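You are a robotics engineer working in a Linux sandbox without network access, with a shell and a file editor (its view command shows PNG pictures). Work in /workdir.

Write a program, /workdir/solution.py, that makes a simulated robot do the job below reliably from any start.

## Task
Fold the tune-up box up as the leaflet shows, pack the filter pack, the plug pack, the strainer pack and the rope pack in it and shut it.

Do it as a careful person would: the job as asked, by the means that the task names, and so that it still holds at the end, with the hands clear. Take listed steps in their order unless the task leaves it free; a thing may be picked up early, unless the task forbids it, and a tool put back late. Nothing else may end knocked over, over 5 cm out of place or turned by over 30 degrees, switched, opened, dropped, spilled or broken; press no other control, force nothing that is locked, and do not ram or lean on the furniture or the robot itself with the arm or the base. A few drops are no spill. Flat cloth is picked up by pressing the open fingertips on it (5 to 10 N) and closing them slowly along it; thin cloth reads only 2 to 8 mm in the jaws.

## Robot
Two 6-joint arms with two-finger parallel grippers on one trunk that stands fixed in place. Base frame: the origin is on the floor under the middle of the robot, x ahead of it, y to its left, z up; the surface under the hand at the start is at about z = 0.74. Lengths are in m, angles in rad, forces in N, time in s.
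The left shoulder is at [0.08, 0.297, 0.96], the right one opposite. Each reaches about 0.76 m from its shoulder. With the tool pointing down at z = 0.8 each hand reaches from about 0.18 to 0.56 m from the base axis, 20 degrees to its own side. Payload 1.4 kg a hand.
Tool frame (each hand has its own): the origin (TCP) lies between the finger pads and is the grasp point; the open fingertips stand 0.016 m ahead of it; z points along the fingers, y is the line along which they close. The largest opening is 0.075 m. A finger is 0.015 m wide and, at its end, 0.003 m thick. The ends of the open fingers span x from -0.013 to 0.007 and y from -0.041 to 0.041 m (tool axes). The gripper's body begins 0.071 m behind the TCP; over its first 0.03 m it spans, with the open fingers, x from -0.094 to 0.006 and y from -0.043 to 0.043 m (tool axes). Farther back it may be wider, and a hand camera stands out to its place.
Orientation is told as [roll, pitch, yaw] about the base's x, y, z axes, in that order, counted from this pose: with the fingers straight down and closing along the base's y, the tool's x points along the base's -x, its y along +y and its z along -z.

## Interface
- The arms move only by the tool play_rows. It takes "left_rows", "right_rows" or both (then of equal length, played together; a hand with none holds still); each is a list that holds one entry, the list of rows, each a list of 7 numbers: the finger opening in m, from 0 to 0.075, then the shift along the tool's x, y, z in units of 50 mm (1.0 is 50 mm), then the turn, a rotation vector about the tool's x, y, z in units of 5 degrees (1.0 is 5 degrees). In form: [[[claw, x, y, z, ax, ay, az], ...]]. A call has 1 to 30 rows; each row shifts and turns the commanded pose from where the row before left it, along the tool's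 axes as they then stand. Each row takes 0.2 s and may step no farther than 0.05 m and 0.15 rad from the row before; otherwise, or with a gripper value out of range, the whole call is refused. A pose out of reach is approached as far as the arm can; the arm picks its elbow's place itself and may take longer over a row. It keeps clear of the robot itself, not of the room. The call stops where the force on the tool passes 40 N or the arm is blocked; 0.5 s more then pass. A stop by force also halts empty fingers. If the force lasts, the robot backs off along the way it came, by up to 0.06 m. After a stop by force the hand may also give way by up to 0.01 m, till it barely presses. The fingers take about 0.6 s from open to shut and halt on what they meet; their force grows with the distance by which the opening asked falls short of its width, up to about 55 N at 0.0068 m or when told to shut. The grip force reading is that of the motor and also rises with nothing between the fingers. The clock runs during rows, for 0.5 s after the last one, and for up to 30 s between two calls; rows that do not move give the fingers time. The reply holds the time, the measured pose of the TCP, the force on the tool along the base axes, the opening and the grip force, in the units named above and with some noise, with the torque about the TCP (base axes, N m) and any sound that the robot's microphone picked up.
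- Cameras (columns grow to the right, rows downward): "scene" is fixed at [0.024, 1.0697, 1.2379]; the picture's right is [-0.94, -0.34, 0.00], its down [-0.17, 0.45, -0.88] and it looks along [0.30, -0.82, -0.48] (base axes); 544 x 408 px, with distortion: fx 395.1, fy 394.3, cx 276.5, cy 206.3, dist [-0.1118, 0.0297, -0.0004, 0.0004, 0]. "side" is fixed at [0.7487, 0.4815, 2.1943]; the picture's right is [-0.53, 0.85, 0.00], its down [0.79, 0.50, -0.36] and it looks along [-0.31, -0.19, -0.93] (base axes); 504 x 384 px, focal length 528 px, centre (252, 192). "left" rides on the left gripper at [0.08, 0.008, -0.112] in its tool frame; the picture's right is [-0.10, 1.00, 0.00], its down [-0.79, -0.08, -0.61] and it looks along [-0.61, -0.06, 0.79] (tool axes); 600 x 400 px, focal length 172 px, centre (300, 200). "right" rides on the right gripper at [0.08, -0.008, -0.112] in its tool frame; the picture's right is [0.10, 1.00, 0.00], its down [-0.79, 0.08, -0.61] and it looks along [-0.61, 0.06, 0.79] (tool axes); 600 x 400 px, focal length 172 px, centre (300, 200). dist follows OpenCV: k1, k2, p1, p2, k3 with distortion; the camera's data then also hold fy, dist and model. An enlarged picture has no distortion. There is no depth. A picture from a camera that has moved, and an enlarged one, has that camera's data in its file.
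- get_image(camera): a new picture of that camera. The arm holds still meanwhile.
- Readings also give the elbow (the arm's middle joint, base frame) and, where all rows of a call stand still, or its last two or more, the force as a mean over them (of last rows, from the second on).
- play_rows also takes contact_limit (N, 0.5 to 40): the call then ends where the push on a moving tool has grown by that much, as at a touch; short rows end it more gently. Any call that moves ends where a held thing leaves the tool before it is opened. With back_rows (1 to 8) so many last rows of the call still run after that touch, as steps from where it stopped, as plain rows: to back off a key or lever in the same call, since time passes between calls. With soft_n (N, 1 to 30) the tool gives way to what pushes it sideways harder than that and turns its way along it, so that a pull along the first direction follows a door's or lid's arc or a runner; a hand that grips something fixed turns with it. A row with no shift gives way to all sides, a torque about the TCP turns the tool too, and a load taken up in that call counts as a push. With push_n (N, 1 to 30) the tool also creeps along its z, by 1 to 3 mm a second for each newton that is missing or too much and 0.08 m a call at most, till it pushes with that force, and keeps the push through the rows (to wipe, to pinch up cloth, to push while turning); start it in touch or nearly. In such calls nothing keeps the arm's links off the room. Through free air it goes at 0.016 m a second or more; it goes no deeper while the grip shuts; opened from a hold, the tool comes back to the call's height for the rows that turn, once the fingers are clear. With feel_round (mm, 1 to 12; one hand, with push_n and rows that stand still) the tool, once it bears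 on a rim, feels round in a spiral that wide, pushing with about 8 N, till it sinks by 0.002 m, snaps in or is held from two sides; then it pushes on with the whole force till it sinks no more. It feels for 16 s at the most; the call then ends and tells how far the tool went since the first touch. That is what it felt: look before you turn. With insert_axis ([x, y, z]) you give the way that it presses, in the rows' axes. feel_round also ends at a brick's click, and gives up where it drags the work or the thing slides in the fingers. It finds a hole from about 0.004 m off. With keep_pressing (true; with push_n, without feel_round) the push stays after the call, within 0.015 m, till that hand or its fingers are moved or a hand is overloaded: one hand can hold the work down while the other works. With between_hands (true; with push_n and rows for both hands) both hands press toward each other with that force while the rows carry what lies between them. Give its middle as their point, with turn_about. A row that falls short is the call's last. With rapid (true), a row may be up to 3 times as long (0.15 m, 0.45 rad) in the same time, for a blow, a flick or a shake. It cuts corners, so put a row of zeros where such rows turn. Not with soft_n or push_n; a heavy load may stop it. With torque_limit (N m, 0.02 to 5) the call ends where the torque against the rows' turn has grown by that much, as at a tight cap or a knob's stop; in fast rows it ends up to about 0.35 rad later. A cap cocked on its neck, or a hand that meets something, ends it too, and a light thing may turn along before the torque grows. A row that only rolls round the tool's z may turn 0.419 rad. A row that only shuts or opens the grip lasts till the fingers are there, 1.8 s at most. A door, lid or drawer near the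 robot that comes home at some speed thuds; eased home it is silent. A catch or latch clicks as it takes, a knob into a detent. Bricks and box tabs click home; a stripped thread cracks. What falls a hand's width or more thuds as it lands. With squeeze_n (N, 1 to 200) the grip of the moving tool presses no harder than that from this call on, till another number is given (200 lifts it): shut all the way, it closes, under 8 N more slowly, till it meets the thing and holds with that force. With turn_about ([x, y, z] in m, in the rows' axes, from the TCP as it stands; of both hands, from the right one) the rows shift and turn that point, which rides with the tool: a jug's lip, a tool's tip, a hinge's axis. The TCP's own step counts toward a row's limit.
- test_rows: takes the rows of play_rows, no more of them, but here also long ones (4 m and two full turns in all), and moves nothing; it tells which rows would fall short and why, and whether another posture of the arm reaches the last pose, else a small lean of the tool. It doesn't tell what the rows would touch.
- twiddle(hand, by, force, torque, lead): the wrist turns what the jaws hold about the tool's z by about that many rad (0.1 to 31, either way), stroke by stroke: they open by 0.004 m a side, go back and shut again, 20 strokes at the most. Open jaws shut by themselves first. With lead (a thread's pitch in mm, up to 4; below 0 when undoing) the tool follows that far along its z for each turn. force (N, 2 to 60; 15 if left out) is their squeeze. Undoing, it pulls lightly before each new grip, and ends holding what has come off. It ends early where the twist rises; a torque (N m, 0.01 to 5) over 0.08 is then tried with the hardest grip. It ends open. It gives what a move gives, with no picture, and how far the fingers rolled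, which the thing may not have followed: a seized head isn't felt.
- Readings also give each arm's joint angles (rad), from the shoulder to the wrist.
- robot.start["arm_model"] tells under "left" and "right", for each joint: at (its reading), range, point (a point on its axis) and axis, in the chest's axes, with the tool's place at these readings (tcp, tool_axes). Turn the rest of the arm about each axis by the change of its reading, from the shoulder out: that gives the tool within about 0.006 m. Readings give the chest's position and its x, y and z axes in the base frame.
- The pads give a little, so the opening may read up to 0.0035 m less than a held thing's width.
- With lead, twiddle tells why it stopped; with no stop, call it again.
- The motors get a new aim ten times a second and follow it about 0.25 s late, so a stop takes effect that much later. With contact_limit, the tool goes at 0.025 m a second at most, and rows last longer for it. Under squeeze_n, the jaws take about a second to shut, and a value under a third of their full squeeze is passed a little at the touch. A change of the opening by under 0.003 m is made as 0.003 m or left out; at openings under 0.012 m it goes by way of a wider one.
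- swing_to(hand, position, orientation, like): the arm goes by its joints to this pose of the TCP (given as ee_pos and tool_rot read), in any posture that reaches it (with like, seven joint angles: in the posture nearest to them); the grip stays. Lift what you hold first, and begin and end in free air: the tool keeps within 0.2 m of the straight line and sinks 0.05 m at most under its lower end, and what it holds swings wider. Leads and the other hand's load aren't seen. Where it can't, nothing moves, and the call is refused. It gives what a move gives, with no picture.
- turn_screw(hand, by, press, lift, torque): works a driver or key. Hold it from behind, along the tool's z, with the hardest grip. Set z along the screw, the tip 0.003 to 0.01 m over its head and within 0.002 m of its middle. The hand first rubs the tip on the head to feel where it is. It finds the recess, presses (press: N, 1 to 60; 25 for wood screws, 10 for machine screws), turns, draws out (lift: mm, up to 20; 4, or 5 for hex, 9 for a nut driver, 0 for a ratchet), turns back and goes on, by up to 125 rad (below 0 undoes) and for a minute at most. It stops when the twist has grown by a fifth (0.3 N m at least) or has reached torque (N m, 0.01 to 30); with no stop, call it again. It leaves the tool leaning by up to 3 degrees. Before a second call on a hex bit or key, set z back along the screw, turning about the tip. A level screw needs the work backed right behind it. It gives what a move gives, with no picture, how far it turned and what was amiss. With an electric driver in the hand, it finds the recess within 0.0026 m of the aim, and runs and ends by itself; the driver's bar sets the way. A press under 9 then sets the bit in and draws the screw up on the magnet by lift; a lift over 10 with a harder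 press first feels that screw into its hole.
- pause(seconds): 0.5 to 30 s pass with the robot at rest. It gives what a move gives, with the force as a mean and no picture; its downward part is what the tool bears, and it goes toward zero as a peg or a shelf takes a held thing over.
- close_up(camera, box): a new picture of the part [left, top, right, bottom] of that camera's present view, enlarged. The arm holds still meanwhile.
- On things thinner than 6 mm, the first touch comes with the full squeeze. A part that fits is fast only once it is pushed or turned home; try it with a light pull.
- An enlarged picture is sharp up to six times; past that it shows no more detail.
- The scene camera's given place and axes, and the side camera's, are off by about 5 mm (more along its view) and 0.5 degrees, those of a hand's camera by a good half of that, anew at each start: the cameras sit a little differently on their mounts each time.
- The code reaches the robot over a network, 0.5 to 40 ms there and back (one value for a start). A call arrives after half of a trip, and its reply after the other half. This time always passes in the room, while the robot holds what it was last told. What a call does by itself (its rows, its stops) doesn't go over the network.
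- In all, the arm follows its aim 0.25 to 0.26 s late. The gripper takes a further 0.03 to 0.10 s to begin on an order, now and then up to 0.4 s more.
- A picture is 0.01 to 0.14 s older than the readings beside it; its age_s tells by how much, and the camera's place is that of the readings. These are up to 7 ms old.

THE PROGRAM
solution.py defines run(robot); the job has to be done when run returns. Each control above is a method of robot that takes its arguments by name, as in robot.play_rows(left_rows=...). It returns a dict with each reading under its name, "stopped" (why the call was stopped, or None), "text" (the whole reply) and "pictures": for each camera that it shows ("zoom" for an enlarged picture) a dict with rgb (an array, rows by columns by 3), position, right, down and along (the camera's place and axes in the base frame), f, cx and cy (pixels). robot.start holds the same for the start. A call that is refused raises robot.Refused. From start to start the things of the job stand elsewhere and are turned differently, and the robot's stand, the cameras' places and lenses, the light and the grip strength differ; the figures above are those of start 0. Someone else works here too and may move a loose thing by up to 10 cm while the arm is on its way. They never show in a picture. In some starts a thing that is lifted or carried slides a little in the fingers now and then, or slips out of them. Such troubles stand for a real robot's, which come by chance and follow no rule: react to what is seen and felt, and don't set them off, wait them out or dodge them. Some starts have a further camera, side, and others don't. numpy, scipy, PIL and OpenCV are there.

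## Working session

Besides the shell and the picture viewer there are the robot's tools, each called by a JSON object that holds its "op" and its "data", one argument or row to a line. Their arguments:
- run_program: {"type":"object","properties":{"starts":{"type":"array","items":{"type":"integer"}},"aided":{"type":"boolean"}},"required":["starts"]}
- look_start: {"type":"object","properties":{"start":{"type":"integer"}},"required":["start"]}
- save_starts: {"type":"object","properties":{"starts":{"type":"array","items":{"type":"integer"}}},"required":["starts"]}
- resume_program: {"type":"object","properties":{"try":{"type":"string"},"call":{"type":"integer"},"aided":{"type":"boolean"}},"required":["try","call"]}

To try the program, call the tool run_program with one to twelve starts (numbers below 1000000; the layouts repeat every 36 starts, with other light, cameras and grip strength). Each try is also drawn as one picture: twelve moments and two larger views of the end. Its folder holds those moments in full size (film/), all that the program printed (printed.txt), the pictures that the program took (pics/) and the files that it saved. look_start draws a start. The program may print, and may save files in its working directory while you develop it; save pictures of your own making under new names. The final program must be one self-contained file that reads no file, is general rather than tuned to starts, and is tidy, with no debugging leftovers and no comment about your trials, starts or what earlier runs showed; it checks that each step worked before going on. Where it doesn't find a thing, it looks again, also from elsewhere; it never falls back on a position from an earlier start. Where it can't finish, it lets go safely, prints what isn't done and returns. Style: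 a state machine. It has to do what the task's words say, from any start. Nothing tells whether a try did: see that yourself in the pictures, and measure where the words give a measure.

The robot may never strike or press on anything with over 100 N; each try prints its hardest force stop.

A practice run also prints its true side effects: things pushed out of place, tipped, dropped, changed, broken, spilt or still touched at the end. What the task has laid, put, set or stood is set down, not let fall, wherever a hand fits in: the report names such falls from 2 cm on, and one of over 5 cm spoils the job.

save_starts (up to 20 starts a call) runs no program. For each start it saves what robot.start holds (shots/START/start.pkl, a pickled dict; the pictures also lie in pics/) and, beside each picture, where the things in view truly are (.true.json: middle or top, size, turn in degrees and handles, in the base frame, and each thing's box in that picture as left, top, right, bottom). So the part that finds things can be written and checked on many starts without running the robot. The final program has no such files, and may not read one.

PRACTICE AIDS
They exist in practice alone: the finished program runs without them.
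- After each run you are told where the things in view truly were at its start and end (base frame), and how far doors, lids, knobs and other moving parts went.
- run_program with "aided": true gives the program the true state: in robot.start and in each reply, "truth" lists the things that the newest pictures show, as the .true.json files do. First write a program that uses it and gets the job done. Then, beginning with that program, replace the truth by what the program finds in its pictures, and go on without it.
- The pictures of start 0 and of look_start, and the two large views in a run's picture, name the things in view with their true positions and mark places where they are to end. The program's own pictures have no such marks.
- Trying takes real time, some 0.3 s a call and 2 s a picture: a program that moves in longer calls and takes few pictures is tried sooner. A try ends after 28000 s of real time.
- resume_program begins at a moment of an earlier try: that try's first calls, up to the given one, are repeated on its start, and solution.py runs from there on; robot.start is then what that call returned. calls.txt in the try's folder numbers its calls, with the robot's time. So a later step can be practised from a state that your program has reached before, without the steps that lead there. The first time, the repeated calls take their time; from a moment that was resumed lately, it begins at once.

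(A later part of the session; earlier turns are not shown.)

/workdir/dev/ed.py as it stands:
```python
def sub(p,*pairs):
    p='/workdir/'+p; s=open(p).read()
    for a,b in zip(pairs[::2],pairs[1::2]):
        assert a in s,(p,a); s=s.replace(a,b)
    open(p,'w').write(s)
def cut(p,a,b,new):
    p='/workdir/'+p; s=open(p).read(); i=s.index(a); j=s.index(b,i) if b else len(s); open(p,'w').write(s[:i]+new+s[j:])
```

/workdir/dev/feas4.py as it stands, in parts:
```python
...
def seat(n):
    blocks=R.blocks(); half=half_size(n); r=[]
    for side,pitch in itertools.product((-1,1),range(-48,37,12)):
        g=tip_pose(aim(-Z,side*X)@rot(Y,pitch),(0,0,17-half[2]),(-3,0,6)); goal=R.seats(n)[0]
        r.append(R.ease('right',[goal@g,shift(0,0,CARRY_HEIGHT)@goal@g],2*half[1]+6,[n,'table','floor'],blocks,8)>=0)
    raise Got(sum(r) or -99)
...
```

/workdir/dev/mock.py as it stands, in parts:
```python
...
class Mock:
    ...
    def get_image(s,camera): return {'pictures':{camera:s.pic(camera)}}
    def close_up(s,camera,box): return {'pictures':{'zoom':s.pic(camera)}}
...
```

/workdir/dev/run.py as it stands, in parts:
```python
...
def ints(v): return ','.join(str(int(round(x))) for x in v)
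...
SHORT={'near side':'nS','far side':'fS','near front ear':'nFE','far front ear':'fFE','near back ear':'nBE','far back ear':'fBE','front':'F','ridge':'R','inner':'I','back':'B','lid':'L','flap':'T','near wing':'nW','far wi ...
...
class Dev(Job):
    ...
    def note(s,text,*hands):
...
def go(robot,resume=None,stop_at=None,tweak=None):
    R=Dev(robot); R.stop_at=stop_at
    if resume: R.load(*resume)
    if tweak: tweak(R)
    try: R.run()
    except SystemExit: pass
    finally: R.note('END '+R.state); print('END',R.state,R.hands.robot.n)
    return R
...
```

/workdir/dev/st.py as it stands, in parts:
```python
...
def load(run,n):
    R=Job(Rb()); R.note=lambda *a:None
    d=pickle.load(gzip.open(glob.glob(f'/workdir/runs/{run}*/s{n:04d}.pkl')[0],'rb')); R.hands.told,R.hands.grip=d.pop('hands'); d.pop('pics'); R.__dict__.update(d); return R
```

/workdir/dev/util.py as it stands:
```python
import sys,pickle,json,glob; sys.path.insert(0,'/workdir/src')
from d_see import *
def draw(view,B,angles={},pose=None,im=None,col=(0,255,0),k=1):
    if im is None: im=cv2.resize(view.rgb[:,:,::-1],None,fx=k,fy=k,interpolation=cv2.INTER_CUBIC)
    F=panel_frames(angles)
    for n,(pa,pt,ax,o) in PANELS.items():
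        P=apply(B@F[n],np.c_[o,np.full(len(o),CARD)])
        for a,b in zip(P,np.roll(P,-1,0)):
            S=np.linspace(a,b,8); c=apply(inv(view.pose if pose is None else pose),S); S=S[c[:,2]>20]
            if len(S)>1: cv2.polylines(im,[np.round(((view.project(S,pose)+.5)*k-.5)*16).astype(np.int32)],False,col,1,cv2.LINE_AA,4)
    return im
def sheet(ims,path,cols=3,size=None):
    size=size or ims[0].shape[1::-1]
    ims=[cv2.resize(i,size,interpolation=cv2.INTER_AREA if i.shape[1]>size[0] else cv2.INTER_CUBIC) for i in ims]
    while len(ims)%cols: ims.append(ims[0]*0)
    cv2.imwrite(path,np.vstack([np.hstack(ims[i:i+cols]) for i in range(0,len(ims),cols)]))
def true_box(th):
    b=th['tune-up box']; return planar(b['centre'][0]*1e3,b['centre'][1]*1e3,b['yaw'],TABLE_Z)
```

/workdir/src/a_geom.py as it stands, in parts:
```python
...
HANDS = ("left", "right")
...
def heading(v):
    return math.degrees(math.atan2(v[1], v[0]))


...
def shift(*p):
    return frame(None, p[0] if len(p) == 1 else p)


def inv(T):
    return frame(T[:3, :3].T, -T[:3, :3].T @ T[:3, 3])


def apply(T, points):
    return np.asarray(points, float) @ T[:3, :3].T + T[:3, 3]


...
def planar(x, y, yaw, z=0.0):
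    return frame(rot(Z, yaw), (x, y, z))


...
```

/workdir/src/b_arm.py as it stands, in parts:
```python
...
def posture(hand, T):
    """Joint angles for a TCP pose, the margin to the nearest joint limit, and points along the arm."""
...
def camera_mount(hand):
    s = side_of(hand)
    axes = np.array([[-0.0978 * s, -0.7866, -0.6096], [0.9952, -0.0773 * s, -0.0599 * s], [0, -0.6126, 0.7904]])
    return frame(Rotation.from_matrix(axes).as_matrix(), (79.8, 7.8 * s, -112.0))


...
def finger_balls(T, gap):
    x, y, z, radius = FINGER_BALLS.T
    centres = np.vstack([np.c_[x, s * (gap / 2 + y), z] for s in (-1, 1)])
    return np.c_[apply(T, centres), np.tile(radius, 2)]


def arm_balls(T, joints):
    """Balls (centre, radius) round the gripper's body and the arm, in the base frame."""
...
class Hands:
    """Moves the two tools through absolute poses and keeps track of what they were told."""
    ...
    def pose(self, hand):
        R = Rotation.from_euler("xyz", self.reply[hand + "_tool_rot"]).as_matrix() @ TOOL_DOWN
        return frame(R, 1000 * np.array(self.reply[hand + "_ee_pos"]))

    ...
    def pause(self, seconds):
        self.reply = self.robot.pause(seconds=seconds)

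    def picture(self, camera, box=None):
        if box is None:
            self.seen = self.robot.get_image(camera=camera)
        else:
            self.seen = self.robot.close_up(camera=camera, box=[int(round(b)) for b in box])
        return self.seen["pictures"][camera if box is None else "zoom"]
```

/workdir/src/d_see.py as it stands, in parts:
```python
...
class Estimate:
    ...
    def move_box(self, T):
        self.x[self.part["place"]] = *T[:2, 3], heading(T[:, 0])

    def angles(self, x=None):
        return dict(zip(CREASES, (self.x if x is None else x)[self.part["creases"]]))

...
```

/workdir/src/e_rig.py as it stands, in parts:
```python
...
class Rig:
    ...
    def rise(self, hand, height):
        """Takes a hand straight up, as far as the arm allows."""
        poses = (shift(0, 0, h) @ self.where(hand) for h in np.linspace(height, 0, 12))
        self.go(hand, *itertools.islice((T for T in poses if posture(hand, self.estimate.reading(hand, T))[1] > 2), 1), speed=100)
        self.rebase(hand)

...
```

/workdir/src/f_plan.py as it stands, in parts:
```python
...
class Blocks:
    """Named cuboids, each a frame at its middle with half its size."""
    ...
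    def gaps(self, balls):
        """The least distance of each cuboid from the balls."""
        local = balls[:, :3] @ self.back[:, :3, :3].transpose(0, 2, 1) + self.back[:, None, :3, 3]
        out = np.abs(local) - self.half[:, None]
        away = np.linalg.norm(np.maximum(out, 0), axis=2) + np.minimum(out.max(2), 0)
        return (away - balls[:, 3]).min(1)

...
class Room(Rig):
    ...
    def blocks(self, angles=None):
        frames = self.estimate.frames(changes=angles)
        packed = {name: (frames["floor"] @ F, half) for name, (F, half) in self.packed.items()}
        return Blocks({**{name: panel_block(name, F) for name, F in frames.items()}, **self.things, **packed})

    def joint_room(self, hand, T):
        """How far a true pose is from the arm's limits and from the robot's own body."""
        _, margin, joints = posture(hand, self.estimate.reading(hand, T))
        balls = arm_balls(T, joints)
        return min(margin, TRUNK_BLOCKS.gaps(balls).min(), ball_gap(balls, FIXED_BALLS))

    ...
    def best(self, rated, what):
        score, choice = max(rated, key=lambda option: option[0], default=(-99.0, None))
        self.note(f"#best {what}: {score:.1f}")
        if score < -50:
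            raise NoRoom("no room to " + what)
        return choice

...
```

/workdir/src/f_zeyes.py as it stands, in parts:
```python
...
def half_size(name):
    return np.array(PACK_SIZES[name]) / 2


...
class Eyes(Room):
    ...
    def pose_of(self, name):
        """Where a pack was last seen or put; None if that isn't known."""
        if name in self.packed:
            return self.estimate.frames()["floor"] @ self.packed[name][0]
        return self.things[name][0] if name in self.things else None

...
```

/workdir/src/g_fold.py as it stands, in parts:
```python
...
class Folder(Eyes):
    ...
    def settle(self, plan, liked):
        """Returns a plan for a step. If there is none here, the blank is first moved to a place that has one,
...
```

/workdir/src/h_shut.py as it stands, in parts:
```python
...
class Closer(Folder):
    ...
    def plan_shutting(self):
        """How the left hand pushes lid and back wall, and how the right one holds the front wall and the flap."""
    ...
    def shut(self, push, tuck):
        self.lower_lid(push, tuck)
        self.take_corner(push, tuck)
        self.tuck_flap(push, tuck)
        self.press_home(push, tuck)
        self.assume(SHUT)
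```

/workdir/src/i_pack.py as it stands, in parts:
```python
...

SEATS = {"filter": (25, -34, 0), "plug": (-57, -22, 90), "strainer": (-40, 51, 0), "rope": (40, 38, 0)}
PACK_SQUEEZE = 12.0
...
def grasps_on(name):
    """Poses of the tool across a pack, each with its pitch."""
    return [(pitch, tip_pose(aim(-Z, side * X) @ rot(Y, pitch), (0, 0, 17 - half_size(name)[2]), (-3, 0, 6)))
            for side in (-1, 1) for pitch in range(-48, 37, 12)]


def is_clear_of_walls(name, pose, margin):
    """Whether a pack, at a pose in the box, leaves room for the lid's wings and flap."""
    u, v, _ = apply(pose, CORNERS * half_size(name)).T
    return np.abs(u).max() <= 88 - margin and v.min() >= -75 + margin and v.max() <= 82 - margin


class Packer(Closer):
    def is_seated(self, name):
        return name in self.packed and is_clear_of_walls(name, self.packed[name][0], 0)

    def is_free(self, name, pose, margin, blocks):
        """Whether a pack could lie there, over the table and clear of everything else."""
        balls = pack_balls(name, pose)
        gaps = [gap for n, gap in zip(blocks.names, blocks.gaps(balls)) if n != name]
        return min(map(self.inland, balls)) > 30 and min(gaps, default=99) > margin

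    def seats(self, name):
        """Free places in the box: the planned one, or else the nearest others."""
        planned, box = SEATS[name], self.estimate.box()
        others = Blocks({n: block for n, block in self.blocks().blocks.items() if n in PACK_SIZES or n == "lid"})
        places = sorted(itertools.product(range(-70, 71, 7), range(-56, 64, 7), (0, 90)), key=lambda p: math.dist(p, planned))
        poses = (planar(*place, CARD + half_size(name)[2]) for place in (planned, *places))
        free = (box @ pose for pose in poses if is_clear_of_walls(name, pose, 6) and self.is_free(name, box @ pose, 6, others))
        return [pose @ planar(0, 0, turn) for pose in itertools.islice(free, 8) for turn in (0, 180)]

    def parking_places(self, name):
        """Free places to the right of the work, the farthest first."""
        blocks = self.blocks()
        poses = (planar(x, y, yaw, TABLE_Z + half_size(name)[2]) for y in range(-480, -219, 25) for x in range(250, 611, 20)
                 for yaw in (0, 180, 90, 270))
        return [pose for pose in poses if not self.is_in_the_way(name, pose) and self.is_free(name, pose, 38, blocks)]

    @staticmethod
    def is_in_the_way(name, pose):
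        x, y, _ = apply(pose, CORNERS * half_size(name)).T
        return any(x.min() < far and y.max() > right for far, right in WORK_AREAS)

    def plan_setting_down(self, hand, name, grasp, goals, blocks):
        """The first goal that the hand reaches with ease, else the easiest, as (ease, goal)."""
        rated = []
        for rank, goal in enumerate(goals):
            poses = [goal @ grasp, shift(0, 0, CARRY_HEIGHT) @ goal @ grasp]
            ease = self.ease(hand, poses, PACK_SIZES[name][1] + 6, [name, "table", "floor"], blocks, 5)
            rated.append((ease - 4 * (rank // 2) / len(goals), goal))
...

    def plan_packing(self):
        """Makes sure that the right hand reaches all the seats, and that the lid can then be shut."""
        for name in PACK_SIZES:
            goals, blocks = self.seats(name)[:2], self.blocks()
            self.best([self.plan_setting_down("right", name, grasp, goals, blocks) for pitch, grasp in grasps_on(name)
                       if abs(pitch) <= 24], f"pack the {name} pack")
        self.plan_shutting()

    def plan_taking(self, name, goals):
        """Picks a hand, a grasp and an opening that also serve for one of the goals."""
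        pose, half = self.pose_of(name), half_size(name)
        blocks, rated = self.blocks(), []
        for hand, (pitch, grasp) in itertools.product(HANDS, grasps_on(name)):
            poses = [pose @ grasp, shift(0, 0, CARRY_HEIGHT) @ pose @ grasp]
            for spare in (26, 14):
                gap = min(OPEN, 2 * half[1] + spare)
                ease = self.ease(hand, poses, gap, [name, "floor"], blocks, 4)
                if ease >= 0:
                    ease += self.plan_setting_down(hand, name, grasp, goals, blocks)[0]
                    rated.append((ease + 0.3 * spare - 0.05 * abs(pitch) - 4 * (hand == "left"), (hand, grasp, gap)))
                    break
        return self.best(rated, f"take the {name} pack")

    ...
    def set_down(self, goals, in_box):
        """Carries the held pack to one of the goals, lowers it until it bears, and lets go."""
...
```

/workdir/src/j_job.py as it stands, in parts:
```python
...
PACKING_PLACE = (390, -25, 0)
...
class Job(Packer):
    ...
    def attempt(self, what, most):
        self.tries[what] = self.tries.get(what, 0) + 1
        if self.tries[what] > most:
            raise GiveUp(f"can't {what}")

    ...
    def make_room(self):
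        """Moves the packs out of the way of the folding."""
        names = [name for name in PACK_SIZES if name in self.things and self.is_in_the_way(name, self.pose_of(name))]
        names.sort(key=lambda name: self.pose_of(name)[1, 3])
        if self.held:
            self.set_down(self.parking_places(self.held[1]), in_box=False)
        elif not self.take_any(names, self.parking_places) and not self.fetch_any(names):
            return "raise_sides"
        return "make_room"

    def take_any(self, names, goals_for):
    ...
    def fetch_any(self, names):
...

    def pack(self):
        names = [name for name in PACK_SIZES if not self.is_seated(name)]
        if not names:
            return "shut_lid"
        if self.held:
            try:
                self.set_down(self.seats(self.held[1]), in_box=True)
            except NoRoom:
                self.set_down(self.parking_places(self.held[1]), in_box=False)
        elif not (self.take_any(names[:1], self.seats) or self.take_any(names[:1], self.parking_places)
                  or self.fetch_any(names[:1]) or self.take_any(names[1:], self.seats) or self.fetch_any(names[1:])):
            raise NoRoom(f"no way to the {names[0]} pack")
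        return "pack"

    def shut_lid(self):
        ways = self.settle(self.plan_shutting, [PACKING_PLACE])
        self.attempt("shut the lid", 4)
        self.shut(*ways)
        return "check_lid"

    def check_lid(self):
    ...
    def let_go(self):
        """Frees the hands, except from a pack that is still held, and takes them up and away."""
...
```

```bash
cd /workdir; cat dev/st.py dev/lg.sh dev/plan_all.py dev/mock.py; ls runs | tail -5; ls runs/106_start21/s*.pkl | tail -4
```

```text
import sys; sys.path.insert(0,'/workdir/dev')
from run import *
import gzip,pickle
class Rb:
    Refused=Exception
    def __init__(s): s.start=pickle.load(open('/workdir/shots/21/start.pkl','rb'))
def load(run,n):
    R=Job(Rb()); R.note=lambda *a:None
    d=pickle.load(gzip.open(glob.glob(f'/workdir/runs/{run}*/s{n:04d}.pkl')[0],'rb')); R.hands.told,R.hands.grip=d.pop('hands'); d.pop('pics'); R.__dict__.update(d); return R
#!/bin/bash
# lg.sh run [from] [to]: condensed log
grep -v 'sight \|best \|  \. \| fit .* \(0\.[89]\|1\.0\)\| p[0-9]* \| v[0-9]* at [-0-9,]* *\( ERR[-0-9, ]*\)\?$' /workdir/runs/$1*/log.txt | awk -F'[][]' -v a=${2:-0} -v b=${3:-99999} '$2>=a && $2<=b' | sed 's/ ERR [-0-9,]*//' | cut -c1-${W:-150}
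"""Kinematic dry run of the whole job on the saved layouts, with stubbed seeing."""
import sys; sys.path.insert(0,'/workdir/dev')
from run import *
from mock import Mock
import json,traceback
EDGE={0:186,1:196,2:282,3:248,4:188,5:340,6:192,7:188,8:242,9:248,10:188,11:180,12:190,13:288,14:244,15:232,16:240,17:182,18:234,19:286,20:292,21:288,22:236,23:192,24:188,25:286,26:182,27:190,28:206,29:340,30:240,31:292,32:242,33:290,34:242,35:242}
END={k:e for e,ks in {-445:(0,1,7,24,26,28,30),-495:(3,5,12,15,25,27,31,32,34),-545:(4,6,13,19,22,29,35),-595:(8,9,10,11,14,18,23,33),-645:(2,16,17,20,21)}.items() for k in ks}
EST=pickle.load(open('/workdir/dev/start_est.pkl','rb'))
def truth(k):
    th={}
    for f in glob.glob(f'/workdir/shots/{k}/pics/*.true.json'): th.update({t['name']:t for t in json.load(open(f))['things']})
    return th
class Dry(Job):
    def __init__(s,k):
        m=Mock(k); super().__init__(m); s.th=truth(k); s.kk=k; s.out=[]
        s.hands.force=lambda h:np.array([0,0,.1]); s.bear_down=lambda h,T,*a,**k:s.go(h,T); s.level=lambda p:None
        s.look=lambda h:None; s.refind_box=lambda v:None; s.overview=lambda m=0:None; s.fit_box=lambda *a:True
        s.see_held=lambda h,n,g:g; s.find_packs=lambda n:None
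    def note(s,t,*h): pass
    def view(s,c,around=None): return None if s.state!='survey' or s.edges else s.prepare(c,s.hands.robot.start['pictures'][c])
    def survey(s):
        s.find_box=lambda:s.estimate.move_box(true_box(s.th)); s.find_box()
        s.estimate=copy.deepcopy(EST[s.kk]); s.find_leaflet(); s.estimate=Estimate(); s.find_box(); s.edges=[(X,EDGE[s.kk]),(Y,END[s.kk])]
        for n in PACK_SIZES:
            t=s.th[n+' pack']; s.put(n,planar(t['centre'][0]*1e3,t['centre'][1]*1e3,t['yaw'],t['centre'][2]*1e3))
        Estimate.fit_fingertips=lambda *a:True
        [s.learn_arm(h) for h in HANDS]; s.learn_hands(); s.out.append('O%d'%len(list(s.outlooks()))); s.out.append(''.join(sorted(h[0] for h in s.learnt))); return 'make_room'
    def spot_packs(s,c,names,doubt=0): return []
    def take(s,name,hand,*a): s.hands.robot.width=PACK_SIZES[name][1]/1e3; super().take(name,hand,*a); s.out.append(hand[0]+':'+name[:2])
    def set_down(s,g,in_box): n=s.held[1]; super().set_down(g,in_box); s.out[-1]+='>box' if in_box else '>'+ints(s.pose_of(n)[:2,3])
    def fetch(s,name,hand,*a): super().fetch(name,hand,*a); s.out.append(hand[0]+':fetch '+name[:2])
    def drag(s,g): super().drag(g); s.out.append('@'+ints([*g[:2,3],heading(g[:,0])]))
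    def pull_in(s): super().pull_in(); s.out.append('PULL')
    def bend(s,p):
        s.park(other(p.hand)); s.travel(p.hand,p.pose(0,height=65),grip=p.gap); s.out.append(p.hand[0]+':'+SHORT[p.crease])
        a=s.angle(p.crease); s.assume({p.crease:12 if a<5 else {'ridge':16,'flap':60}.get(p.crease,45 if a<40 else 86)})
        if a>=5: s.out.pop()
    def push_ear(s,h,ear,R): super().push_ear(h,ear,R); s.assume({ear:85}); s.out.append(SHORT[ear])
    def lock_front(s): super().lock_front(); s.hands.heard_click=True; s.out.append('F')
    def rock(s,*a): super().rock(*a); s.out.append('rock')
    def recover(s):
        s.out.append('TROUBLE('+s.why+')')
        if sum(o.startswith('TROUBLE') for o in s.out)>=2: raise SystemExit
        super().recover()
    def step(s):
        try: return super().step()
        except Trouble as e: s.why=s.state+': '+str(e); raise
def one(k):
    t=time.time(); R=Dry(k); import io
    with contextlib.redirect_stdout(io.StringIO()):
        try: R.run()
        except SystemExit: pass
        except Exception: R.out.append(traceback.format_exc()[-600:])
    if R.state!='done': pickle.dump({a:getattr(R,a) for a in ('estimate','things','packed','edges','state','held')},open(f'/tmp/dry{k}.pkl','wb'))
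    return f"{k} {R.state} {time.time()-t:.0f}s "+' '.join(R.out)
if __name__=='__main__':
    import multiprocessing as mp
    ks=list(map(int,sys.argv[1:])) or range(36)
    with mp.Pool(2) as p:
        for l in p.imap(one,ks): print(l,flush=True)
"""dry run: python3 dev/mock.py [state.pkl]  (kinematics only)"""
import sys,pickle,os,runpy,copy; sys.path.insert(0,'/workdir/src'); sys.path.insert(0,'/workdir/dev')
from b_arm import *
class Mock:
    class Refused(Exception): pass
    mock=True; width=.003; sq=200
    def __init__(s,k=21):
        s.start=pickle.load(open(f'/workdir/shots/{k}/start.pkl','rb')); s.r=dict(s.start); s.r['stopped']=None; s.r['text']=''; s.n=0
        s.start['stopped']=None
        s.T={h:Hands(s).pose(h) for h in HANDS}
    def put(s,h,T):
        s.T[h]=T; s.r[h+'_ee_pos']=(T[:3,3]/1000).tolist(); s.r[h+'_tool_rot']=Rotation.from_matrix(T[:3,:3]@TOOL_DOWN).as_euler('xyz').tolist()
    def play_rows(s,**k):
        s.sq=k.get('squeeze_n',s.sq); s.n+=1; assert set(k)<={'left_rows','right_rows','contact_limit','back_rows','soft_n','push_n','keep_pressing','torque_limit','squeeze_n','turn_about','rapid'},k
        for h in HANDS:
            if h+'_rows' in k:
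                rows=k[h+'_rows'][0]; assert 1<=len(rows)<=30
                T=s.T[h]; z0=T[2,3] if abs(s.r[h+'_contact_force'][2])<10 and len(rows)<6 else -1e3 if len(rows)>=6 else T[2,3]+7
                for r in rows:
                    assert 0<=r[0]<=.075 and np.linalg.norm(r[1:4])<=1 and np.linalg.norm(r[4:])*5<=8.59,r
                    T=T@frame(from_rotvec(np.array(r[4:])*5),np.array(r[1:4])*50)
                s.put(h,T); s.r[h+'_finger_gap']=max(rows[-1][0],s.width if s.sq==12 else .003); s.r[h+'_contact_force']=[0,0,20*(s.T[h][2,3]<z0-5)]
        s.r['time']+=1; return dict(s.r,stopped='touch' if k.get('contact_limit')==10 else None)
    def pause(s,seconds): return copy.copy(s.r)
    def swing_to(s,hand,position,orientation,like):
        s.put(hand,frame(Rotation.from_euler('xyz',orientation).as_matrix()@TOOL_DOWN,np.array(position)*1e3)); return copy.copy(s.r)
    def pic(s,c):
        p=dict(s.start['pictures'][c])
        if c in HANDS:
            C=s.T[c]@camera_mount(c); p.update(position=C[:3,3]/1e3,right=C[:3,0],down=C[:3,1],along=C[:3,2],rgb=p['rgb']*0)
        return p
    def get_image(s,camera): return {'pictures':{camera:s.pic(camera)}}
    def close_up(s,camera,box): return {'pictures':{'zoom':s.pic(camera)}}
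if __name__=='__main__':
    os.makedirs('/tmp/mock',exist_ok=True); os.chdir('/tmp/mock')
    m=Mock(); runpy.run_path('/workdir/solution.py')['run'](m); print('calls',m.n)
104_start21
105_start21
106_start21
107_start21
108_start21
runs/106_start21/s0773.pkl
runs/106_start21/s0793.pkl
runs/106_start21/s0813.pkl
runs/106_start21/s0833.pkl
```

```bash
cd /workdir; cat > /tmp/t.py <<'E'
import sys; sys.path.insert(0,'/workdir/dev')
from st import *
R=load('106',773)
print(R.estimate.angles(), {n:ints(R.pose_of(n)[:2,3])+' %.0f'%heading(R.pose_of(n)[:,0]) for n in PACK_SIZES})
for place in ((458,-31,19),(390,-25,0),(390,25,0),(420,-50,-20),(380,-50,20)):
    R.estimate.move_box(planar(*place,TABLE_Z)); box=R.estimate.box()
    seats={n:(box@planar(*SEATS[n],CARD+half_size(n)[2]),half_size(n)) for n in SEATS}
    B=Blocks({**{n:b for n,b in R.blocks().blocks.items() if n not in SEATS},**seats})
    print(place)
    for n in SEATS:
        row=[]
        for pitch,g in grasps_on(n):
            T=seats[n][0]@g
            j=min(R.joint_room('right',T),R.joint_room('right',shift(0,0,68)@T))-5
            body,f=arm_balls(T,posture('right',T)[2]),finger_balls(T,PACK_SIZES[n][1]+6)
            gb=B.gaps(body); gf=B.gaps(f)+np.array([99*(m in (n,'floor')) for m in B.names]); g_=np.minimum(gb,gf)
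            row.append(f"{pitch}:{j:.0f}/{g_.min():.0f}{SHORT.get(B.names[g_.argmin()],B.names[g_.argmin()][:2])}" if j>-5 else '-')
        print('  ',n,' '.join(row))
E
OMP_NUM_THREADS=1 python3 /tmp/t.py
```

```text
{'front': np.float64(89.24232678714378), 'ridge': np.float64(79.68821498026244), 'inner': np.float64(99.00039547928073), 'back': np.float64(33.972433036302235), 'lid': np.float64(-0.29375710259889765), 'flap': np.float64(58.53675449757548), 'near side': np.float64(90.30365731786316), 'near front ear': np.float64(90.00168133362342), 'near back ear': np.float64(87.67084330898511), 'near wing': np.float64(88.44009278886429), 'far side': np.float64(88.07295752862261), 'far front ear': np.float64(89.99999999980155), 'far back ear': np.float64(82.9173023190775), 'far wing': np.float64(90.87954258070339)} {'filter': '330,-480 -90', 'plug': '411,-481 90', 'strainer': '617,-356 6', 'rope': '622,-239 39'}
(458, -31, 19)
   filter -48:53/-4I -36:67/-2I -24:55/1I -12:31/1I - - - - - - - - - - - -
   plug -48:20/1nS -36:26/4nS -24:30/6nS -12:35/7nS 0:31/8nS 12:25/-0nBE 24:18/-10nBE 36:8/-12st - -36:-1/4nS -24:7/6nS -12:13/7nS 0:18/4R 12:23/-10R 24:27/-11R 36:32/-12I
   strainer -48:42/-5nBE -36:57/-2nBE -24:58/-1nBE -12:39/1nBE 0:17/2nBE - - - - - - - - - - -
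   rope -48:62/-11nS -36:65/-6nS -24:47/9fBE -12:1/8fBE - - - - - - - - - - - -
(390, -25, 0)
   filter -48:42/-4I -36:52/-2I -24:58/1I -12:42/1I 0:25/2I 12:6/-3I - - - - - - - - - -
   plug -48:35/1nS -36:42/4nS -24:51/6nS -12:47/7nS 0:35/8nS 12:23/-0nBE 24:9/-10nBE - - - - - - - 24:-4/-11R 36:-2/-12I
   strainer -48:-2/-5nBE -36:5/-2nBE -24:19/-1nBE -12:39/1nBE 0:25/2nBE 12:9/-2fBE - - - - - - - - - -
   rope -48:49/-11nS -36:59/-6nS -24:48/9fBE -12:31/8fBE 0:4/4fBE - - - - - - - - - - -
(390, 25, 0)
   filter -48:50/-4I -36:59/-2I -24:52/1I -12:36/1I 0:19/2I - - - - - - - - - - -
   plug -48:41/1nS -36:49/4nS -24:58/6nS -12:44/7nS 0:30/8nS 12:14/-0nBE 24:-5/-10nBE - - - - - - - - -
   strainer -48:-2/-5nBE -36:5/-2nBE -24:19/-1nBE -12:31/1nBE 0:16/2nBE - - - - - - - - - - -
   rope -48:47/-11nS -36:57/-6nS -24:40/9fBE -12:9/8fBE - - - - - - - - - - - -
(420, -50, -20)
   filter -48:43/-4I -36:54/-2I -24:52/1I -12:40/1I 0:27/2I 12:13/-3I - - - - - - - - - -
   plug -48:31/1nS -36:40/4nS -24:52/6nS -12:48/7nS 0:32/8nS 12:16/-0nBE 24:-4/-10nBE - - - - - - - - -
   strainer -48:38/-5nBE -36:48/-2nBE -24:40/-1nBE -12:32/1nBE 0:21/2nBE 12:9/-2fBE - - - - - - 0:-3/0nBE 12:1/-6nS 24:4/-10nS 36:7/-10nS
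   rope -48:42/-11nS -36:53/-6nS -24:40/9fBE -12:27/8fBE 0:4/4fBE - - - - - - - - - - -
(380, -50, 20)
   filter -48:34/-4I -36:45/-2I -24:59/1I -12:45/1I 0:26/2I 12:3/-3I - - - - - - - - - -
   plug -48:21/1nS -36:28/4nS -24:33/6nS -12:38/7nS 0:40/8nS 12:34/-0nBE 24:27/-10nBE 36:18/-12st - - -24:2/6nS -12:9/7nS 0:16/4R 12:22/-10R 24:28/-11R 36:33/-12I
   strainer - - -24:2/-1nBE -12:20/1nBE 0:32/2nBE 12:15/-2fBE 24:-5/-6fBE - - - - - - - - -
   rope -48:43/-11nS -36:56/-6nS -24:59/9fBE -12:39/8fBE 0:18/4fBE - - - - - - - - - - -
```

```bash
cd /workdir; cat > /tmp/e.py <<'E'
import sys; sys.path.insert(0,'/workdir/dev')
from ed import *
p='src/i_pack.py'
sub(p,'SEATS = {"filter": (25, -34, 0), "plug": (-57, -22, 90), "strainer": (-40, 51, 0), "rope": (40, 38, 0)}',
 'SEATS = {"filter": (25, -30, 0), "plug": (-57, -24, 90), "strainer": (-38, 47, 0), "rope": (42, 37, 0)}\nHANDY_PLACE = (370, -320)')
cut(p,'    def seats(self, name):','    @staticmethod','''    def seats(self, name):
        """Free places in the box: the planned one, or else the nearest others."""
        planned, box = SEATS[name], self.estimate.box()
        others = Blocks({n: block for n, block in self.blocks().blocks.items() if n in PACK_SIZES or n == "lid"})
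        places = sorted(itertools.product(range(-70, 71, 5), range(-60, 66, 5), (0, 90)), key=lambda p: math.dist(p, planned))
        poses = (planar(*place, CARD + half_size(name)[2]) for place in (planned, *places))
        free = (box @ pose for pose in poses if is_clear_of_walls(name, pose, 5) and self.is_free(name, box @ pose, 4, others))
        nearest = list(itertools.islice(free, 12))
        if nearest and np.allclose(apply(inv(box), nearest[0][:3, 3])[:2], planned[:2]):
            nearest = nearest[:1]
        return [pose @ planar(0, 0, turn) for pose in nearest for turn in (0, 180)]

    def parking_places(self, name):
        """Free places to the right of the work, the farthest first."""
        blocks = self.blocks()
        poses = (planar(x, y, yaw, TABLE_Z + half_size(name)[2]) for y in range(-480, -219, 25) for x in range(250, 611, 20)
                 for yaw in (0, 180, 90, 270))
        return [pose for pose in poses if not self.is_in_the_way(name, pose) and self.is_free(name, pose, 38, blocks)]

    def handy_places(self, name):
        """Free places from which the right hand takes a pack most easily, lying as it will in its seat."""
        blocks, yaw = self.blocks(), heading(self.estimate.box()[:, 0]) + SEATS[name][2]
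        places = sorted(itertools.product(range(270, 491, 20), range(-460, -199, 20)), key=lambda p: math.dist(p, HANDY_PLACE))
        poses = (planar(*place, yaw + turn, TABLE_Z + half_size(name)[2]) for place in places for turn in (0, 180, 90, 270))
        return list(itertools.islice((pose for pose in poses if self.is_free(name, pose, 38, blocks)), 60))

''')
cut(p,'    def plan_packing(self):','    def plan_taking','''    def plan_packing(self):
        """Makes sure that the right hand reaches all the seats, and that the lid can then be shut."""
        for name in PACK_SIZES:
            goals, blocks = self.seats(name)[:2], self.blocks()
            for pitches in ((-24, -36), (-12, 0)):
                self.best([self.plan_setting_down("right", name, grasp, goals, blocks) for pitch, grasp in grasps_on(name)
                           if pitch in pitches], f"pack the {name} pack")
        self.plan_shutting()

''')
p='src/j_job.py'
cut(p,'    def pack(self):','    def shut_lid','''    def pack(self):
        """A pack that can't go to its seat in one grasp is first put, or slid, to a handier place."""
        names = [name for name in PACK_SIZES if not self.is_seated(name)]
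        if not names:
            return "shut_lid"
        if self.held:
            try:
                self.set_down(self.seats(self.held[1]), in_box=True)
            except NoRoom:
                self.attempt(f"put the {self.held[1]} pack aside", 3)
                self.set_down(self.handy_places(self.held[1]), in_box=False)
            return "pack"
        for name in names:
            if self.take_any([name], self.seats) or self.take_any([name], self.handy_places) or self.fetch_any([name]):
                return "pack"
        self.attempt("move the box for packing", 2)
        self.settle(lambda: self.plan_taking(names[0], self.seats(names[0])), [PACKING_PLACE])
        return "pack"

''')
sub(p,'self.set_down(self.parking_places(self.held[1]), in_box=False)\n                self.let_go()','self.set_down(self.handy_places(self.held[1]), in_box=False)\n                self.let_go()')
p='src/b_arm.py'
cut(p,'    def picture(self','XXXX','''    def picture(self, camera, box=None):
        """A picture; a hand's camera takes it again as long as the arm is still creeping."""
        for _ in range(4):
            if box is None:
                self.seen = self.robot.get_image(camera=camera)
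            else:
                self.seen = self.robot.close_up(camera=camera, box=[int(round(b)) for b in box])
            picture = self.seen["pictures"][camera if box is None else "zoom"]
            if camera not in HANDS or math.dist(1000 * np.array(picture["position"]),
                                                (self.pose(camera) @ camera_mount(camera))[:3, 3]) < 2.5:
                break
            self.pause(0.5)
        return picture
''') if False else None
s=open(p).read(); i=s.index('    def picture(self')
open(p,'w').write(s[:i]+'''    def picture(self, camera, box=None):
        """A picture; a hand's camera takes it again as long as the arm is still creeping."""
        for _ in range(4):
            if box is None:
                picture = self.robot.get_image(camera=camera)["pictures"][camera]
            else:
                picture = self.robot.close_up(camera=camera, box=[int(round(b)) for b in box])["pictures"]["zoom"]
            if camera not in HANDS or math.dist(1000 * np.array(picture["position"]),
                                                (self.pose(camera) @ camera_mount(camera))[:3, 3]) < 2.5:
                break
            self.pause(0.5)
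        return picture
''')
sub('src/e_rig.py','> 2), 1), speed=100)','> 2), 1), speed=100,\n                settle=1)')
E
python3 /tmp/e.py; grep -n "\.seen" src/*.py dev/run.py; cat dev/ed.py
cat > /tmp/t2.py <<'E'
import pickle,sys; sys.path.insert(0,'/workdir/dev')
from st import *
for k in (0,3,21):
    s=pickle.load(open(f'/workdir/shots/{k}/start.pkl','rb'))
    class R_: start=s
    H=Hands(R_)
    for h in HANDS: print(k,h,1000*np.array(s['pictures'][h]['position'])-(H.pose(h)@camera_mount(h))[:3,3])
E
python3 /tmp/t2.py; OMP_NUM_THREADS=1 python3 /tmp/t.py | head -11
```

```text
def sub(p,*pairs):
    p='/workdir/'+p; s=open(p).read()
    for a,b in zip(pairs[::2],pairs[1::2]):
        assert a in s,(p,a); s=s.replace(a,b)
    open(p,'w').write(s)
def cut(p,a,b,new):
    p='/workdir/'+p; s=open(p).read(); i=s.index(a); j=s.index(b,i) if b else len(s); open(p,'w').write(s[:i]+new+s[j:])
0 left [ 0.1 -0.1 -0.3]
0 right [-0.8  0.   0.2]
3 left [ 0.2 -0.2  0.1]
3 right [-0.7 -0.3  0.5]
21 left [-0.3  0.6 -0.2]
21 right [-0.1 -0.2  0.1]
{'front': np.float64(89.24232678714378), 'ridge': np.float64(79.68821498026244), 'inner': np.float64(99.00039547928073), 'back': np.float64(33.972433036302235), 'lid': np.float64(-0.29375710259889765), 'flap': np.float64(58.53675449757548), 'near side': np.float64(90.30365731786316), 'near front ear': np.float64(90.00168133362342), 'near back ear': np.float64(87.67084330898511), 'near wing': np.float64(88.44009278886429), 'far side': np.float64(88.07295752862261), 'far front ear': np.float64(89.99999999980155), 'far back ear': np.float64(82.9173023190775), 'far wing': np.float64(90.87954258070339)} {'filter': '330,-480 -90', 'plug': '411,-481 90', 'strainer': '617,-356 6', 'rope': '622,-239 39'}
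(458, -31, 19)
   filter -48:54/-1I -36:67/2I -24:54/4I -12:31/5I - - - - - - - - - - - -
   plug -48:20/1nS -36:26/4nS -24:30/6nS -12:35/7nS 0:31/8nS 12:26/1nS 24:18/-8nBE 36:8/-12st - -36:-1/4nS -24:7/6nS -12:13/7nS 0:18/2R 12:23/-10R 24:28/-10I 36:33/-13nFE
   strainer -48:45/-1nBE -36:57/1nBE -24:58/3pl -12:39/3pl 0:17/3pl - - - - - - - - - - -
   rope -48:62/-13nS -36:65/-7nS -24:47/6fi -12:-1/7fi - - - - - - - - - - - -
(390, -25, 0)
   filter -48:43/-1I -36:53/2I -24:58/4I -12:42/5I 0:25/6I 12:5/0fS - - - - - - - - - -
   plug -48:35/1nS -36:42/4nS -24:50/6nS -12:47/7nS 0:36/8nS 12:23/1nS 24:9/-8nBE - - - - - - - 24:-3/-10I 36:-1/-13nFE
   strainer -48:-0/-1nBE -36:7/1nBE -24:21/3pl -12:39/3pl 0:25/3pl 12:10/1fBE - - - - - - - - - -
   rope -48:50/-13nS -36:59/-7nS -24:48/6fi -12:31/7fi 0:4/4fS - - - - - - - - - - -
```

```bash
cd /workdir; cat > /tmp/e.py <<'E'
import sys; sys.path.insert(0,'/workdir/dev')
from ed import *
p='src/j_job.py'
sub(p,'''            if self.take_any([name], self.seats) or self.take_any([name], self.handy_places) or self.fetch_any([name]):
                return "pack"
''','''            if self.take_any([name], self.seats):
                return "pack"
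            if not self.is_handy(name) and (self.take_any([name], self.handy_places) or self.fetch_any([name])):
                return "pack"
''')
sub('src/i_pack.py','''    def is_free(self''','''    def is_handy(self, name):
        return name in self.things and math.dist(self.pose_of(name)[:2, 3], HANDY_PLACE) < 60

    def is_free(self''')
E
python3 /tmp/e.py
cat > solution.py <<'E'
import sys; sys.path.insert(0,'/workdir/dev')
from run import *
def run(robot): go(robot,resume=('106_start21',773),stop_at=lambda R:R.hands.robot.n>1100 or R.tries.get("get over the troubles",0)>3 or R.tries.get("shut the lid",0)>1)
E
```

```text
(no output)
```

{"op": "resume_program", "data": {
  "try": "106_start21",
  "call": 773,
  "aided": true
}}

```text
start 21: the program ran to its end; ended at 1443 s after 115 calls; force stops 0; side effects: none; picture: runs/109_start21/film.png
truly, at the start (base frame, m): tune-up box middle [0.462, 0.039, 0.741], turned -1.0 degrees; filter pack middle [0.372, -0.276, 0.753], turned 173.0 degrees; tune-up box inside top [0.462, 0.041, 0.743], turned -1.0 degrees; plug pack middle [0.489, -0.223, 0.752], turned 16.0 degrees; strainer pack middle [0.621, -0.353, 0.754], turned 8.0 degrees; rope pack middle [0.631, -0.236, 0.752], turned -141.0 degrees; tune-up box left side middle [0.339, 0.042, 0.741], turned to 0.0 degrees (shut 90.0, open 0.0); tune-up box left front ear middle [0.337, -0.071, 0.741], turned to -0.0 degrees (shut 90.0, open 0.0); tune-up box left back ear middle [0.341, 0.154, 0.741], turned to 0.0 degrees (shut 90.0, open 0.0); tune-up box front wall middle [0.46, -0.074, 0.741], turned to -0.0 degrees (shut 90.0, open 0.0); tune-up box back wall middle [0.464, 0.153, 0.741], turned to -0.0 degrees (shut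 90.0, open 0.0); tune-up box wall top middle [0.459, -0.104, 0.741], turned to -0.0 degrees (shut 90.0, open 0.0); tune-up box left lid wing middle [0.354, 0.266, 0.741], turned to 0.0 degrees (shut 90.0, open 0.0); tune-up box inner wall middle [0.459, -0.133, 0.741], turned to -0.0 degrees (shut 90.0, open 0.0); tune-up box lid middle [0.466, 0.261, 0.741], turned to 0.0 degrees (shut 90.0, open 0.0); tune-up box right side middle [0.585, 0.037, 0.741], turned to 0.0 degrees (shut 90.0, open 0.0)
truly, at the end (base frame, m): tune-up box middle [0.469, -0.033, 0.741], turned 20.0 degrees; filter pack middle [0.502, -0.055, 0.756], turned -160.0 degrees; tune-up box inside top [0.468, -0.032, 0.743], turned 20.0 degrees; plug pack middle [0.423, -0.077, 0.755], turned 109.0 degrees; strainer pack middle [0.414, -0.007, 0.757], turned 19.0 degrees; rope pack middle [0.498, 0.016, 0.755], turned -160.0 degrees; tune-up box left side middle [0.378, -0.066, 0.768], turned to 90.3 degrees (shut 90.0, open 0.0); tune-up box left lid wing middle [0.381, -0.061, 0.772], turned to 89.3 degrees (shut 90.0, open 0.0); tune-up box wall top middle [0.497, -0.112, 0.795], turned to 81.6 degrees (shut 90.0, open 0.0); tune-up box front wall middle [0.498, -0.115, 0.768], turned to 89.5 degrees (shut 90.0, open 0.0); tune-up box inner wall middle [0.496, -0.108, 0.769], turned to 97.6 degrees (shut 90.0, open 0.0); tune-up box lid flap middle [0.494, -0.104, 0.769], turned to 86.3 degrees (shut 90.0, open 0.0); tune-up box back wall middle [0.439, 0.049, 0.768], turned to 87.7 degrees (shut 90.0, open 0.0); tune-up box left back ear middle [0.378, 0.023, 0.768], turned to 89.5 degrees (shut 90.0, open 0.0); tune-up box lid middle [0.467, -0.027, 0.793], turned to 93.5 degrees (shut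 90.0, open 0.0); tune-up box right back ear middle [0.504, 0.068, 0.768], turned to 89.6 degrees (shut 90.0, open 0.0)
truly, parts that move: tune-up box left side turns from 90 (shut) to 0 (open) degrees: 0 at the start, 0 to 90.3 on the way, 90.3 at the end; tune-up box left front ear turns from 90 (shut) to 0 (open) degrees: -0 at the start, -0 to 90 on the way, 90 at the end; tune-up box left back ear turns from 90 (shut) to 0 (open) degrees: 0 at the start, 0 to 90 on the way, 89.5 at the end; tune-up box front wall turns from 90 (shut) to 0 (open) degrees: -0 at the start, -0 to 90.5 on the way, 89.5 at the end; tune-up box back wall turns from 90 (shut) to 0 (open) degrees: -0 at the start, -0 to 90.5 on the way, 87.7 at the end; tune-up box wall top turns from 90 (shut) to 0 (open) degrees: -0 at the start, -0 to 81.6 on the way, 81.6 at the end; tune-up box left lid wing turns from 90 (shut) to 0 (open) degrees: 0 at the start, 0 to 89.6 on the way, 89.3 at the end; tune-up box inner wall turns from 90 (shut) to 0 (open) degrees: -0 at the start, -0 to 97.6 on the way, 97.6 at the end
The box is folded, packed and shut.
END done 888
```

```bash
cd /workdir; W=170 dev/lg.sh 109 773
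```

```text
[773] 1239s == pack {F=90 R=82 I=98 B=34 T=58 nS=90 nFE=90 nBE=86 nW=90 fS=89 fFE=90 fBE=84 fW=92} <moved 0,0,0>
[779] 1255s took filter | r -269,-381,9 F=0,-1,0 g=50.8/11N
[780] 1256s == pack
[784] 1264s held filter 1,-1,-4 0,1,0 4.4 0.61
[788] 1269s    !! stopped in row 3 (right hand): the force changed by as much as was asked; the  | r 23,-30,11 F=0,0,2 g=50.8/11N
[788] 1269s down filter 0.5 | r 23,-30,11 F=0,0,2 g=50.8/11N
[791] 1272s == pack
[797] 1283s took plug | r -187,-407,7 F=-1,2,0 g=24.5/14N
[798] 1284s == pack
[801] 1292s fit r 0 0.78 d=-1,0,0
[802] 1292s held plug 37,6,-13 0,-77,0 3.9 0.72
[806] 1298s    !! stopped in row 2 (right hand): the force changed by as much as was asked; the  | r -58,-28,13 F=4,2,3 g=24.5/14N
[806] 1298s down plug 4.2 | r -58,-28,13 F=4,2,3 g=24.5/14N
[810] 1300s == pack
[817] 1312s took strainer | r 35,-358,8 F=-3,1,0 g=29.0/12N
[818] 1314s == pack
[821] 1320s held strainer 7,1,-9 0,7,0 0.6 0.47
[825] 1326s    !! stopped in row 3 (right hand): the force changed by as much as was asked; the  | r -44,46,10 F=-1,-1,3 g=29.0/12N
[825] 1326s down strainer -7.9 | r -44,46,10 F=-1,-1,3 g=29.0/12N
[829] 1328s == pack
[836] 1340s took rope | r 87,-252,9 F=5,-1,-1 g=48.6/13N
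[837] 1342s == pack
[840] 1348s held rope 0,-1,-2 0,1,0 0.5 0.47
[846] 1355s    !! stopped in row 3 (right hand): the force changed by as much as was asked; the  | r 45,37,10 F=0,0,0 g=49.0/10N
[846] 1355s down rope -2.2 | r 45,37,10 F=0,0,0 g=49.0/10N
[849] 1358s == pack
[849] 1358s == shut_lid
[856] 1367s touched 3 | r 0,-80,58 F=-1,-2,7 g=0.0/40N
[857] 1368s pressed | r -1,-81,56 F=1,-1,11 g=0.0/40N
[857] 1368s holding | r -1,-81,56 F=1,-1,11 g=0.0/40N
[861] 1381s swept {B=90 L=50 nBE=90} | l 0,48,92 F=0,0,4 g=0.0/39N
[863] 1388s taken {L=62 T=56 fBE=90} | l 0,51,89 F=-1,0,2 g=0.0/39N | r -1,-59,122 F=1,0,2 g=47.9/0N
[864] 1392s backed | l -1,94,37 F=-1,1,0 g=0.0/39N | r -1,-59,122 F=1,1,0 g=47.9/0N
[865] 1393s tuck 63 85 x=0,0,0 {L=67 T=67} | l -1,94,37 F=-2,1,0 g=0.0/40N | r -1,-60,112 F=-1,-2,2 g=40.3/1N
[866] 1394s tuck 63 85 x=0,4,0 {B=88 L=69 T=72} | l -1,95,37 F=-1,3,1 g=0.0/40N | r 0,-56,111 F=-4,-1,1 g=40.3/1N
[867] 1396s tuck 64 102 x=0,4,0 {B=86 L=74 T=84} | l -1,96,36 F=-1,3,1 g=0.0/39N | r 0,-56,105 F=3,-3,1 g=35.3/0N
[868] 1396s tuck 64 102 x=-2,7,3 {T=87} | l -1,96,36 F=-2,5,0 g=0.0/40N | r 0,-54,106 F=0,-3,1 g=35.3/1N
[869] 1398s tuck 64 102 x=-4,8,4 {T=89} | l -1,96,36 F=-1,5,0 g=0.0/39N | r 0,-53,108 F=0,-4,1 g=35.3/1N
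[870] 1399s tuck 66 113 x=-5,9,5 {T=100} <moved 3,1,1> | l -1,96,36 F=-2,6,1 g=0.0/39N | r 2,-52,103 F=-3,-4,3 g=31.8/1N
[871] 1400s tuck 66 113 x=-7,8,4 | l 0,96,36 F=-2,6,0 g=0.0/39N | r 2,-53,101 F=2,-4,1 g=31.8/1N
[872] 1401s tuck 66 113 x=-9,9,5 | l -1,95,36 F=-1,7,1 g=0.0/39N | r 2,-52,103 F=2,-5,2 g=31.8/2N
[873] 1402s tuck 72 113 x=-10,9,5 {L=79 T=105} | l -1,95,36 F=-1,7,0 g=0.0/40N | r 1,-56,89 F=-3,-5,1 g=31.8/2N
[874] 1403s tuck 77 110 x=-10,9,5 {L=83} | l 0,94,36 F=-2,6,0 g=0.0/40N | r 1,-58,74 F=-3,-4,2 g=31.8/1N
[875] 1405s press 78 {T=92} <moved 0,-5,-1> | l -1,94,34 F=0,-1,-1 g=0.0/39N | r -2,-69,73 F=-1,0,-1 g=44.8/0N
[876] 1407s press 80 | l -1,94,34 F=1,-1,-1 g=0.0/40N | r -1,-75,79 F=-1,0,0 g=51.8/0N
[877] 1408s press 86 {B=87 L=89 T=90} | l -1,94,34 F=1,-1,0 g=0.0/39N | r -1,-77,69 F=-1,-1,2 g=51.8/0N
[878] 1409s press 91 {L=93 T=86} | l -1,94,35 F=1,-1,0 g=0.0/40N | r -1,-77,59 F=1,0,2 g=51.8/0N
[879] 1415s home | r -1,-77,59 F=0,0,2 g=51.8/0N
[882] 1419s == check_lid
[888] 1443s    v173 at 461,-36,19 B=89/88 L=90/94 T=62/86 nBE=82/90
[888] 1443s END done
```

View /workdir/runs/109_start21/film.png

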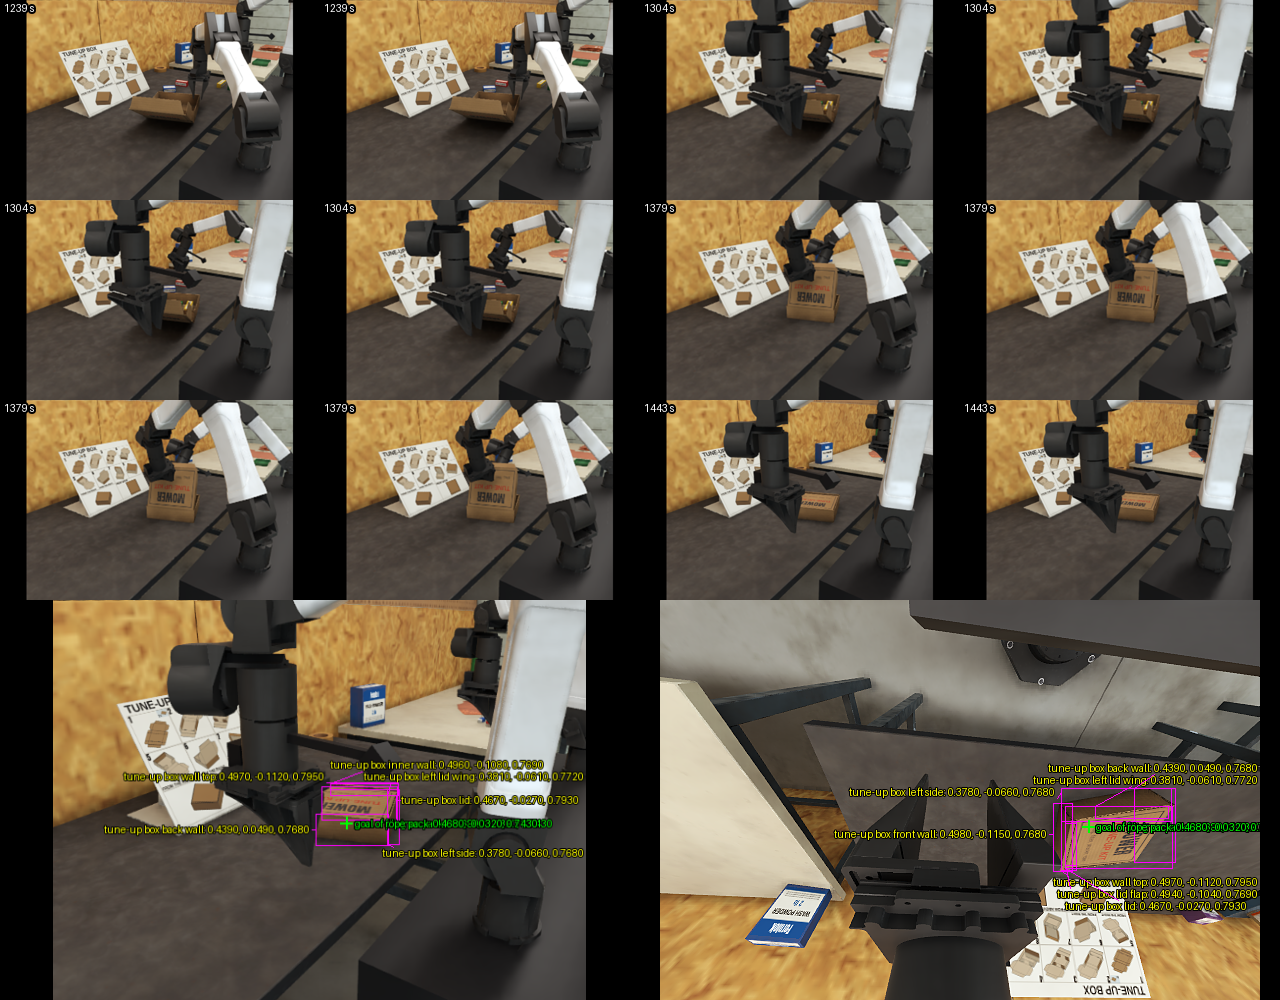

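```bash
cd /workdir; df -h /workdir /tmp | cat; du -sh runs; du -sh runs/103_start21 runs/109_start21; free -m; nproc; ls runs/109_start21 | head -30
```

```text
Filesystem      Size  Used Avail Use% Mounted on
/dev/vda        252G  4.9G   77G   7% /
/dev/vda        252G  4.9G   77G   7% /
3.1G	runs
52M	runs/103_start21
22M	runs/109_start21
               total        used        free      shared  buff/cache   available
Mem:            3984         296        3762          13          99        3688
Swap:              0           0           0
2
calls.txt
film
film.png
log.txt
p151.pkl
p154.pkl
p155.pkl
p158.pkl
p159.pkl
p160.pkl
p163.pkl
p164.pkl
p165.pkl
p168.pkl
pics
printed.txt
s0773.pkl
s0780.pkl
s0791.pkl
s0798.pkl
s0810.pkl
s0818.pkl
s0829.pkl
s0837.pkl
s0849.pkl
s0882.pkl
solution.py
v152.pkl
v156.pkl
v161.pkl
```

```bash
cd /workdir; cat > dev/build.py <<'E'
"""Assembles the self-contained program: python3 dev/build.py [out]"""
import glob,re,sys,ast
HEAD='''"""Folds the tune-up box up, packs the four packs in it and shuts it."""
'''
out=[HEAD]
for f in sorted(glob.glob('/workdir/src/[a-j]_*.py')):
    lines=open(f).read().split('\n')
    lines=[l for l in lines if not re.match(r'from [a-j]_\w+ import \*',l) and not re.match(r'\s*self\.note(_edges)?\(',l)]
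    out.append('\n'.join(lines).strip('\n')+'\n\n')
text='\n'.join(out).rstrip('\n')+'\n'
ast.parse(text); assert 'note(' not in text and 'ints(' not in re.sub(r'\w+ints\(','',text)
open(sys.argv[1] if len(sys.argv)>1 else '/workdir/solution.py','w').write(text); print(text.count('\n'),'lines')
E
python3 dev/build.py /tmp/final.py; python3 -m pyflakes /tmp/final.py 2>&1 | head
cat > solution.py <<'E'
import sys; sys.path.insert(0,'/workdir/dev')
from run import *
def run(robot): go(robot,stop_at=lambda R:R.hands.robot.n>1700 or R.tries.get("get over the troubles",0)>6)
E
```

```text
2550 lines
python3.13: No module named pyflakes
```

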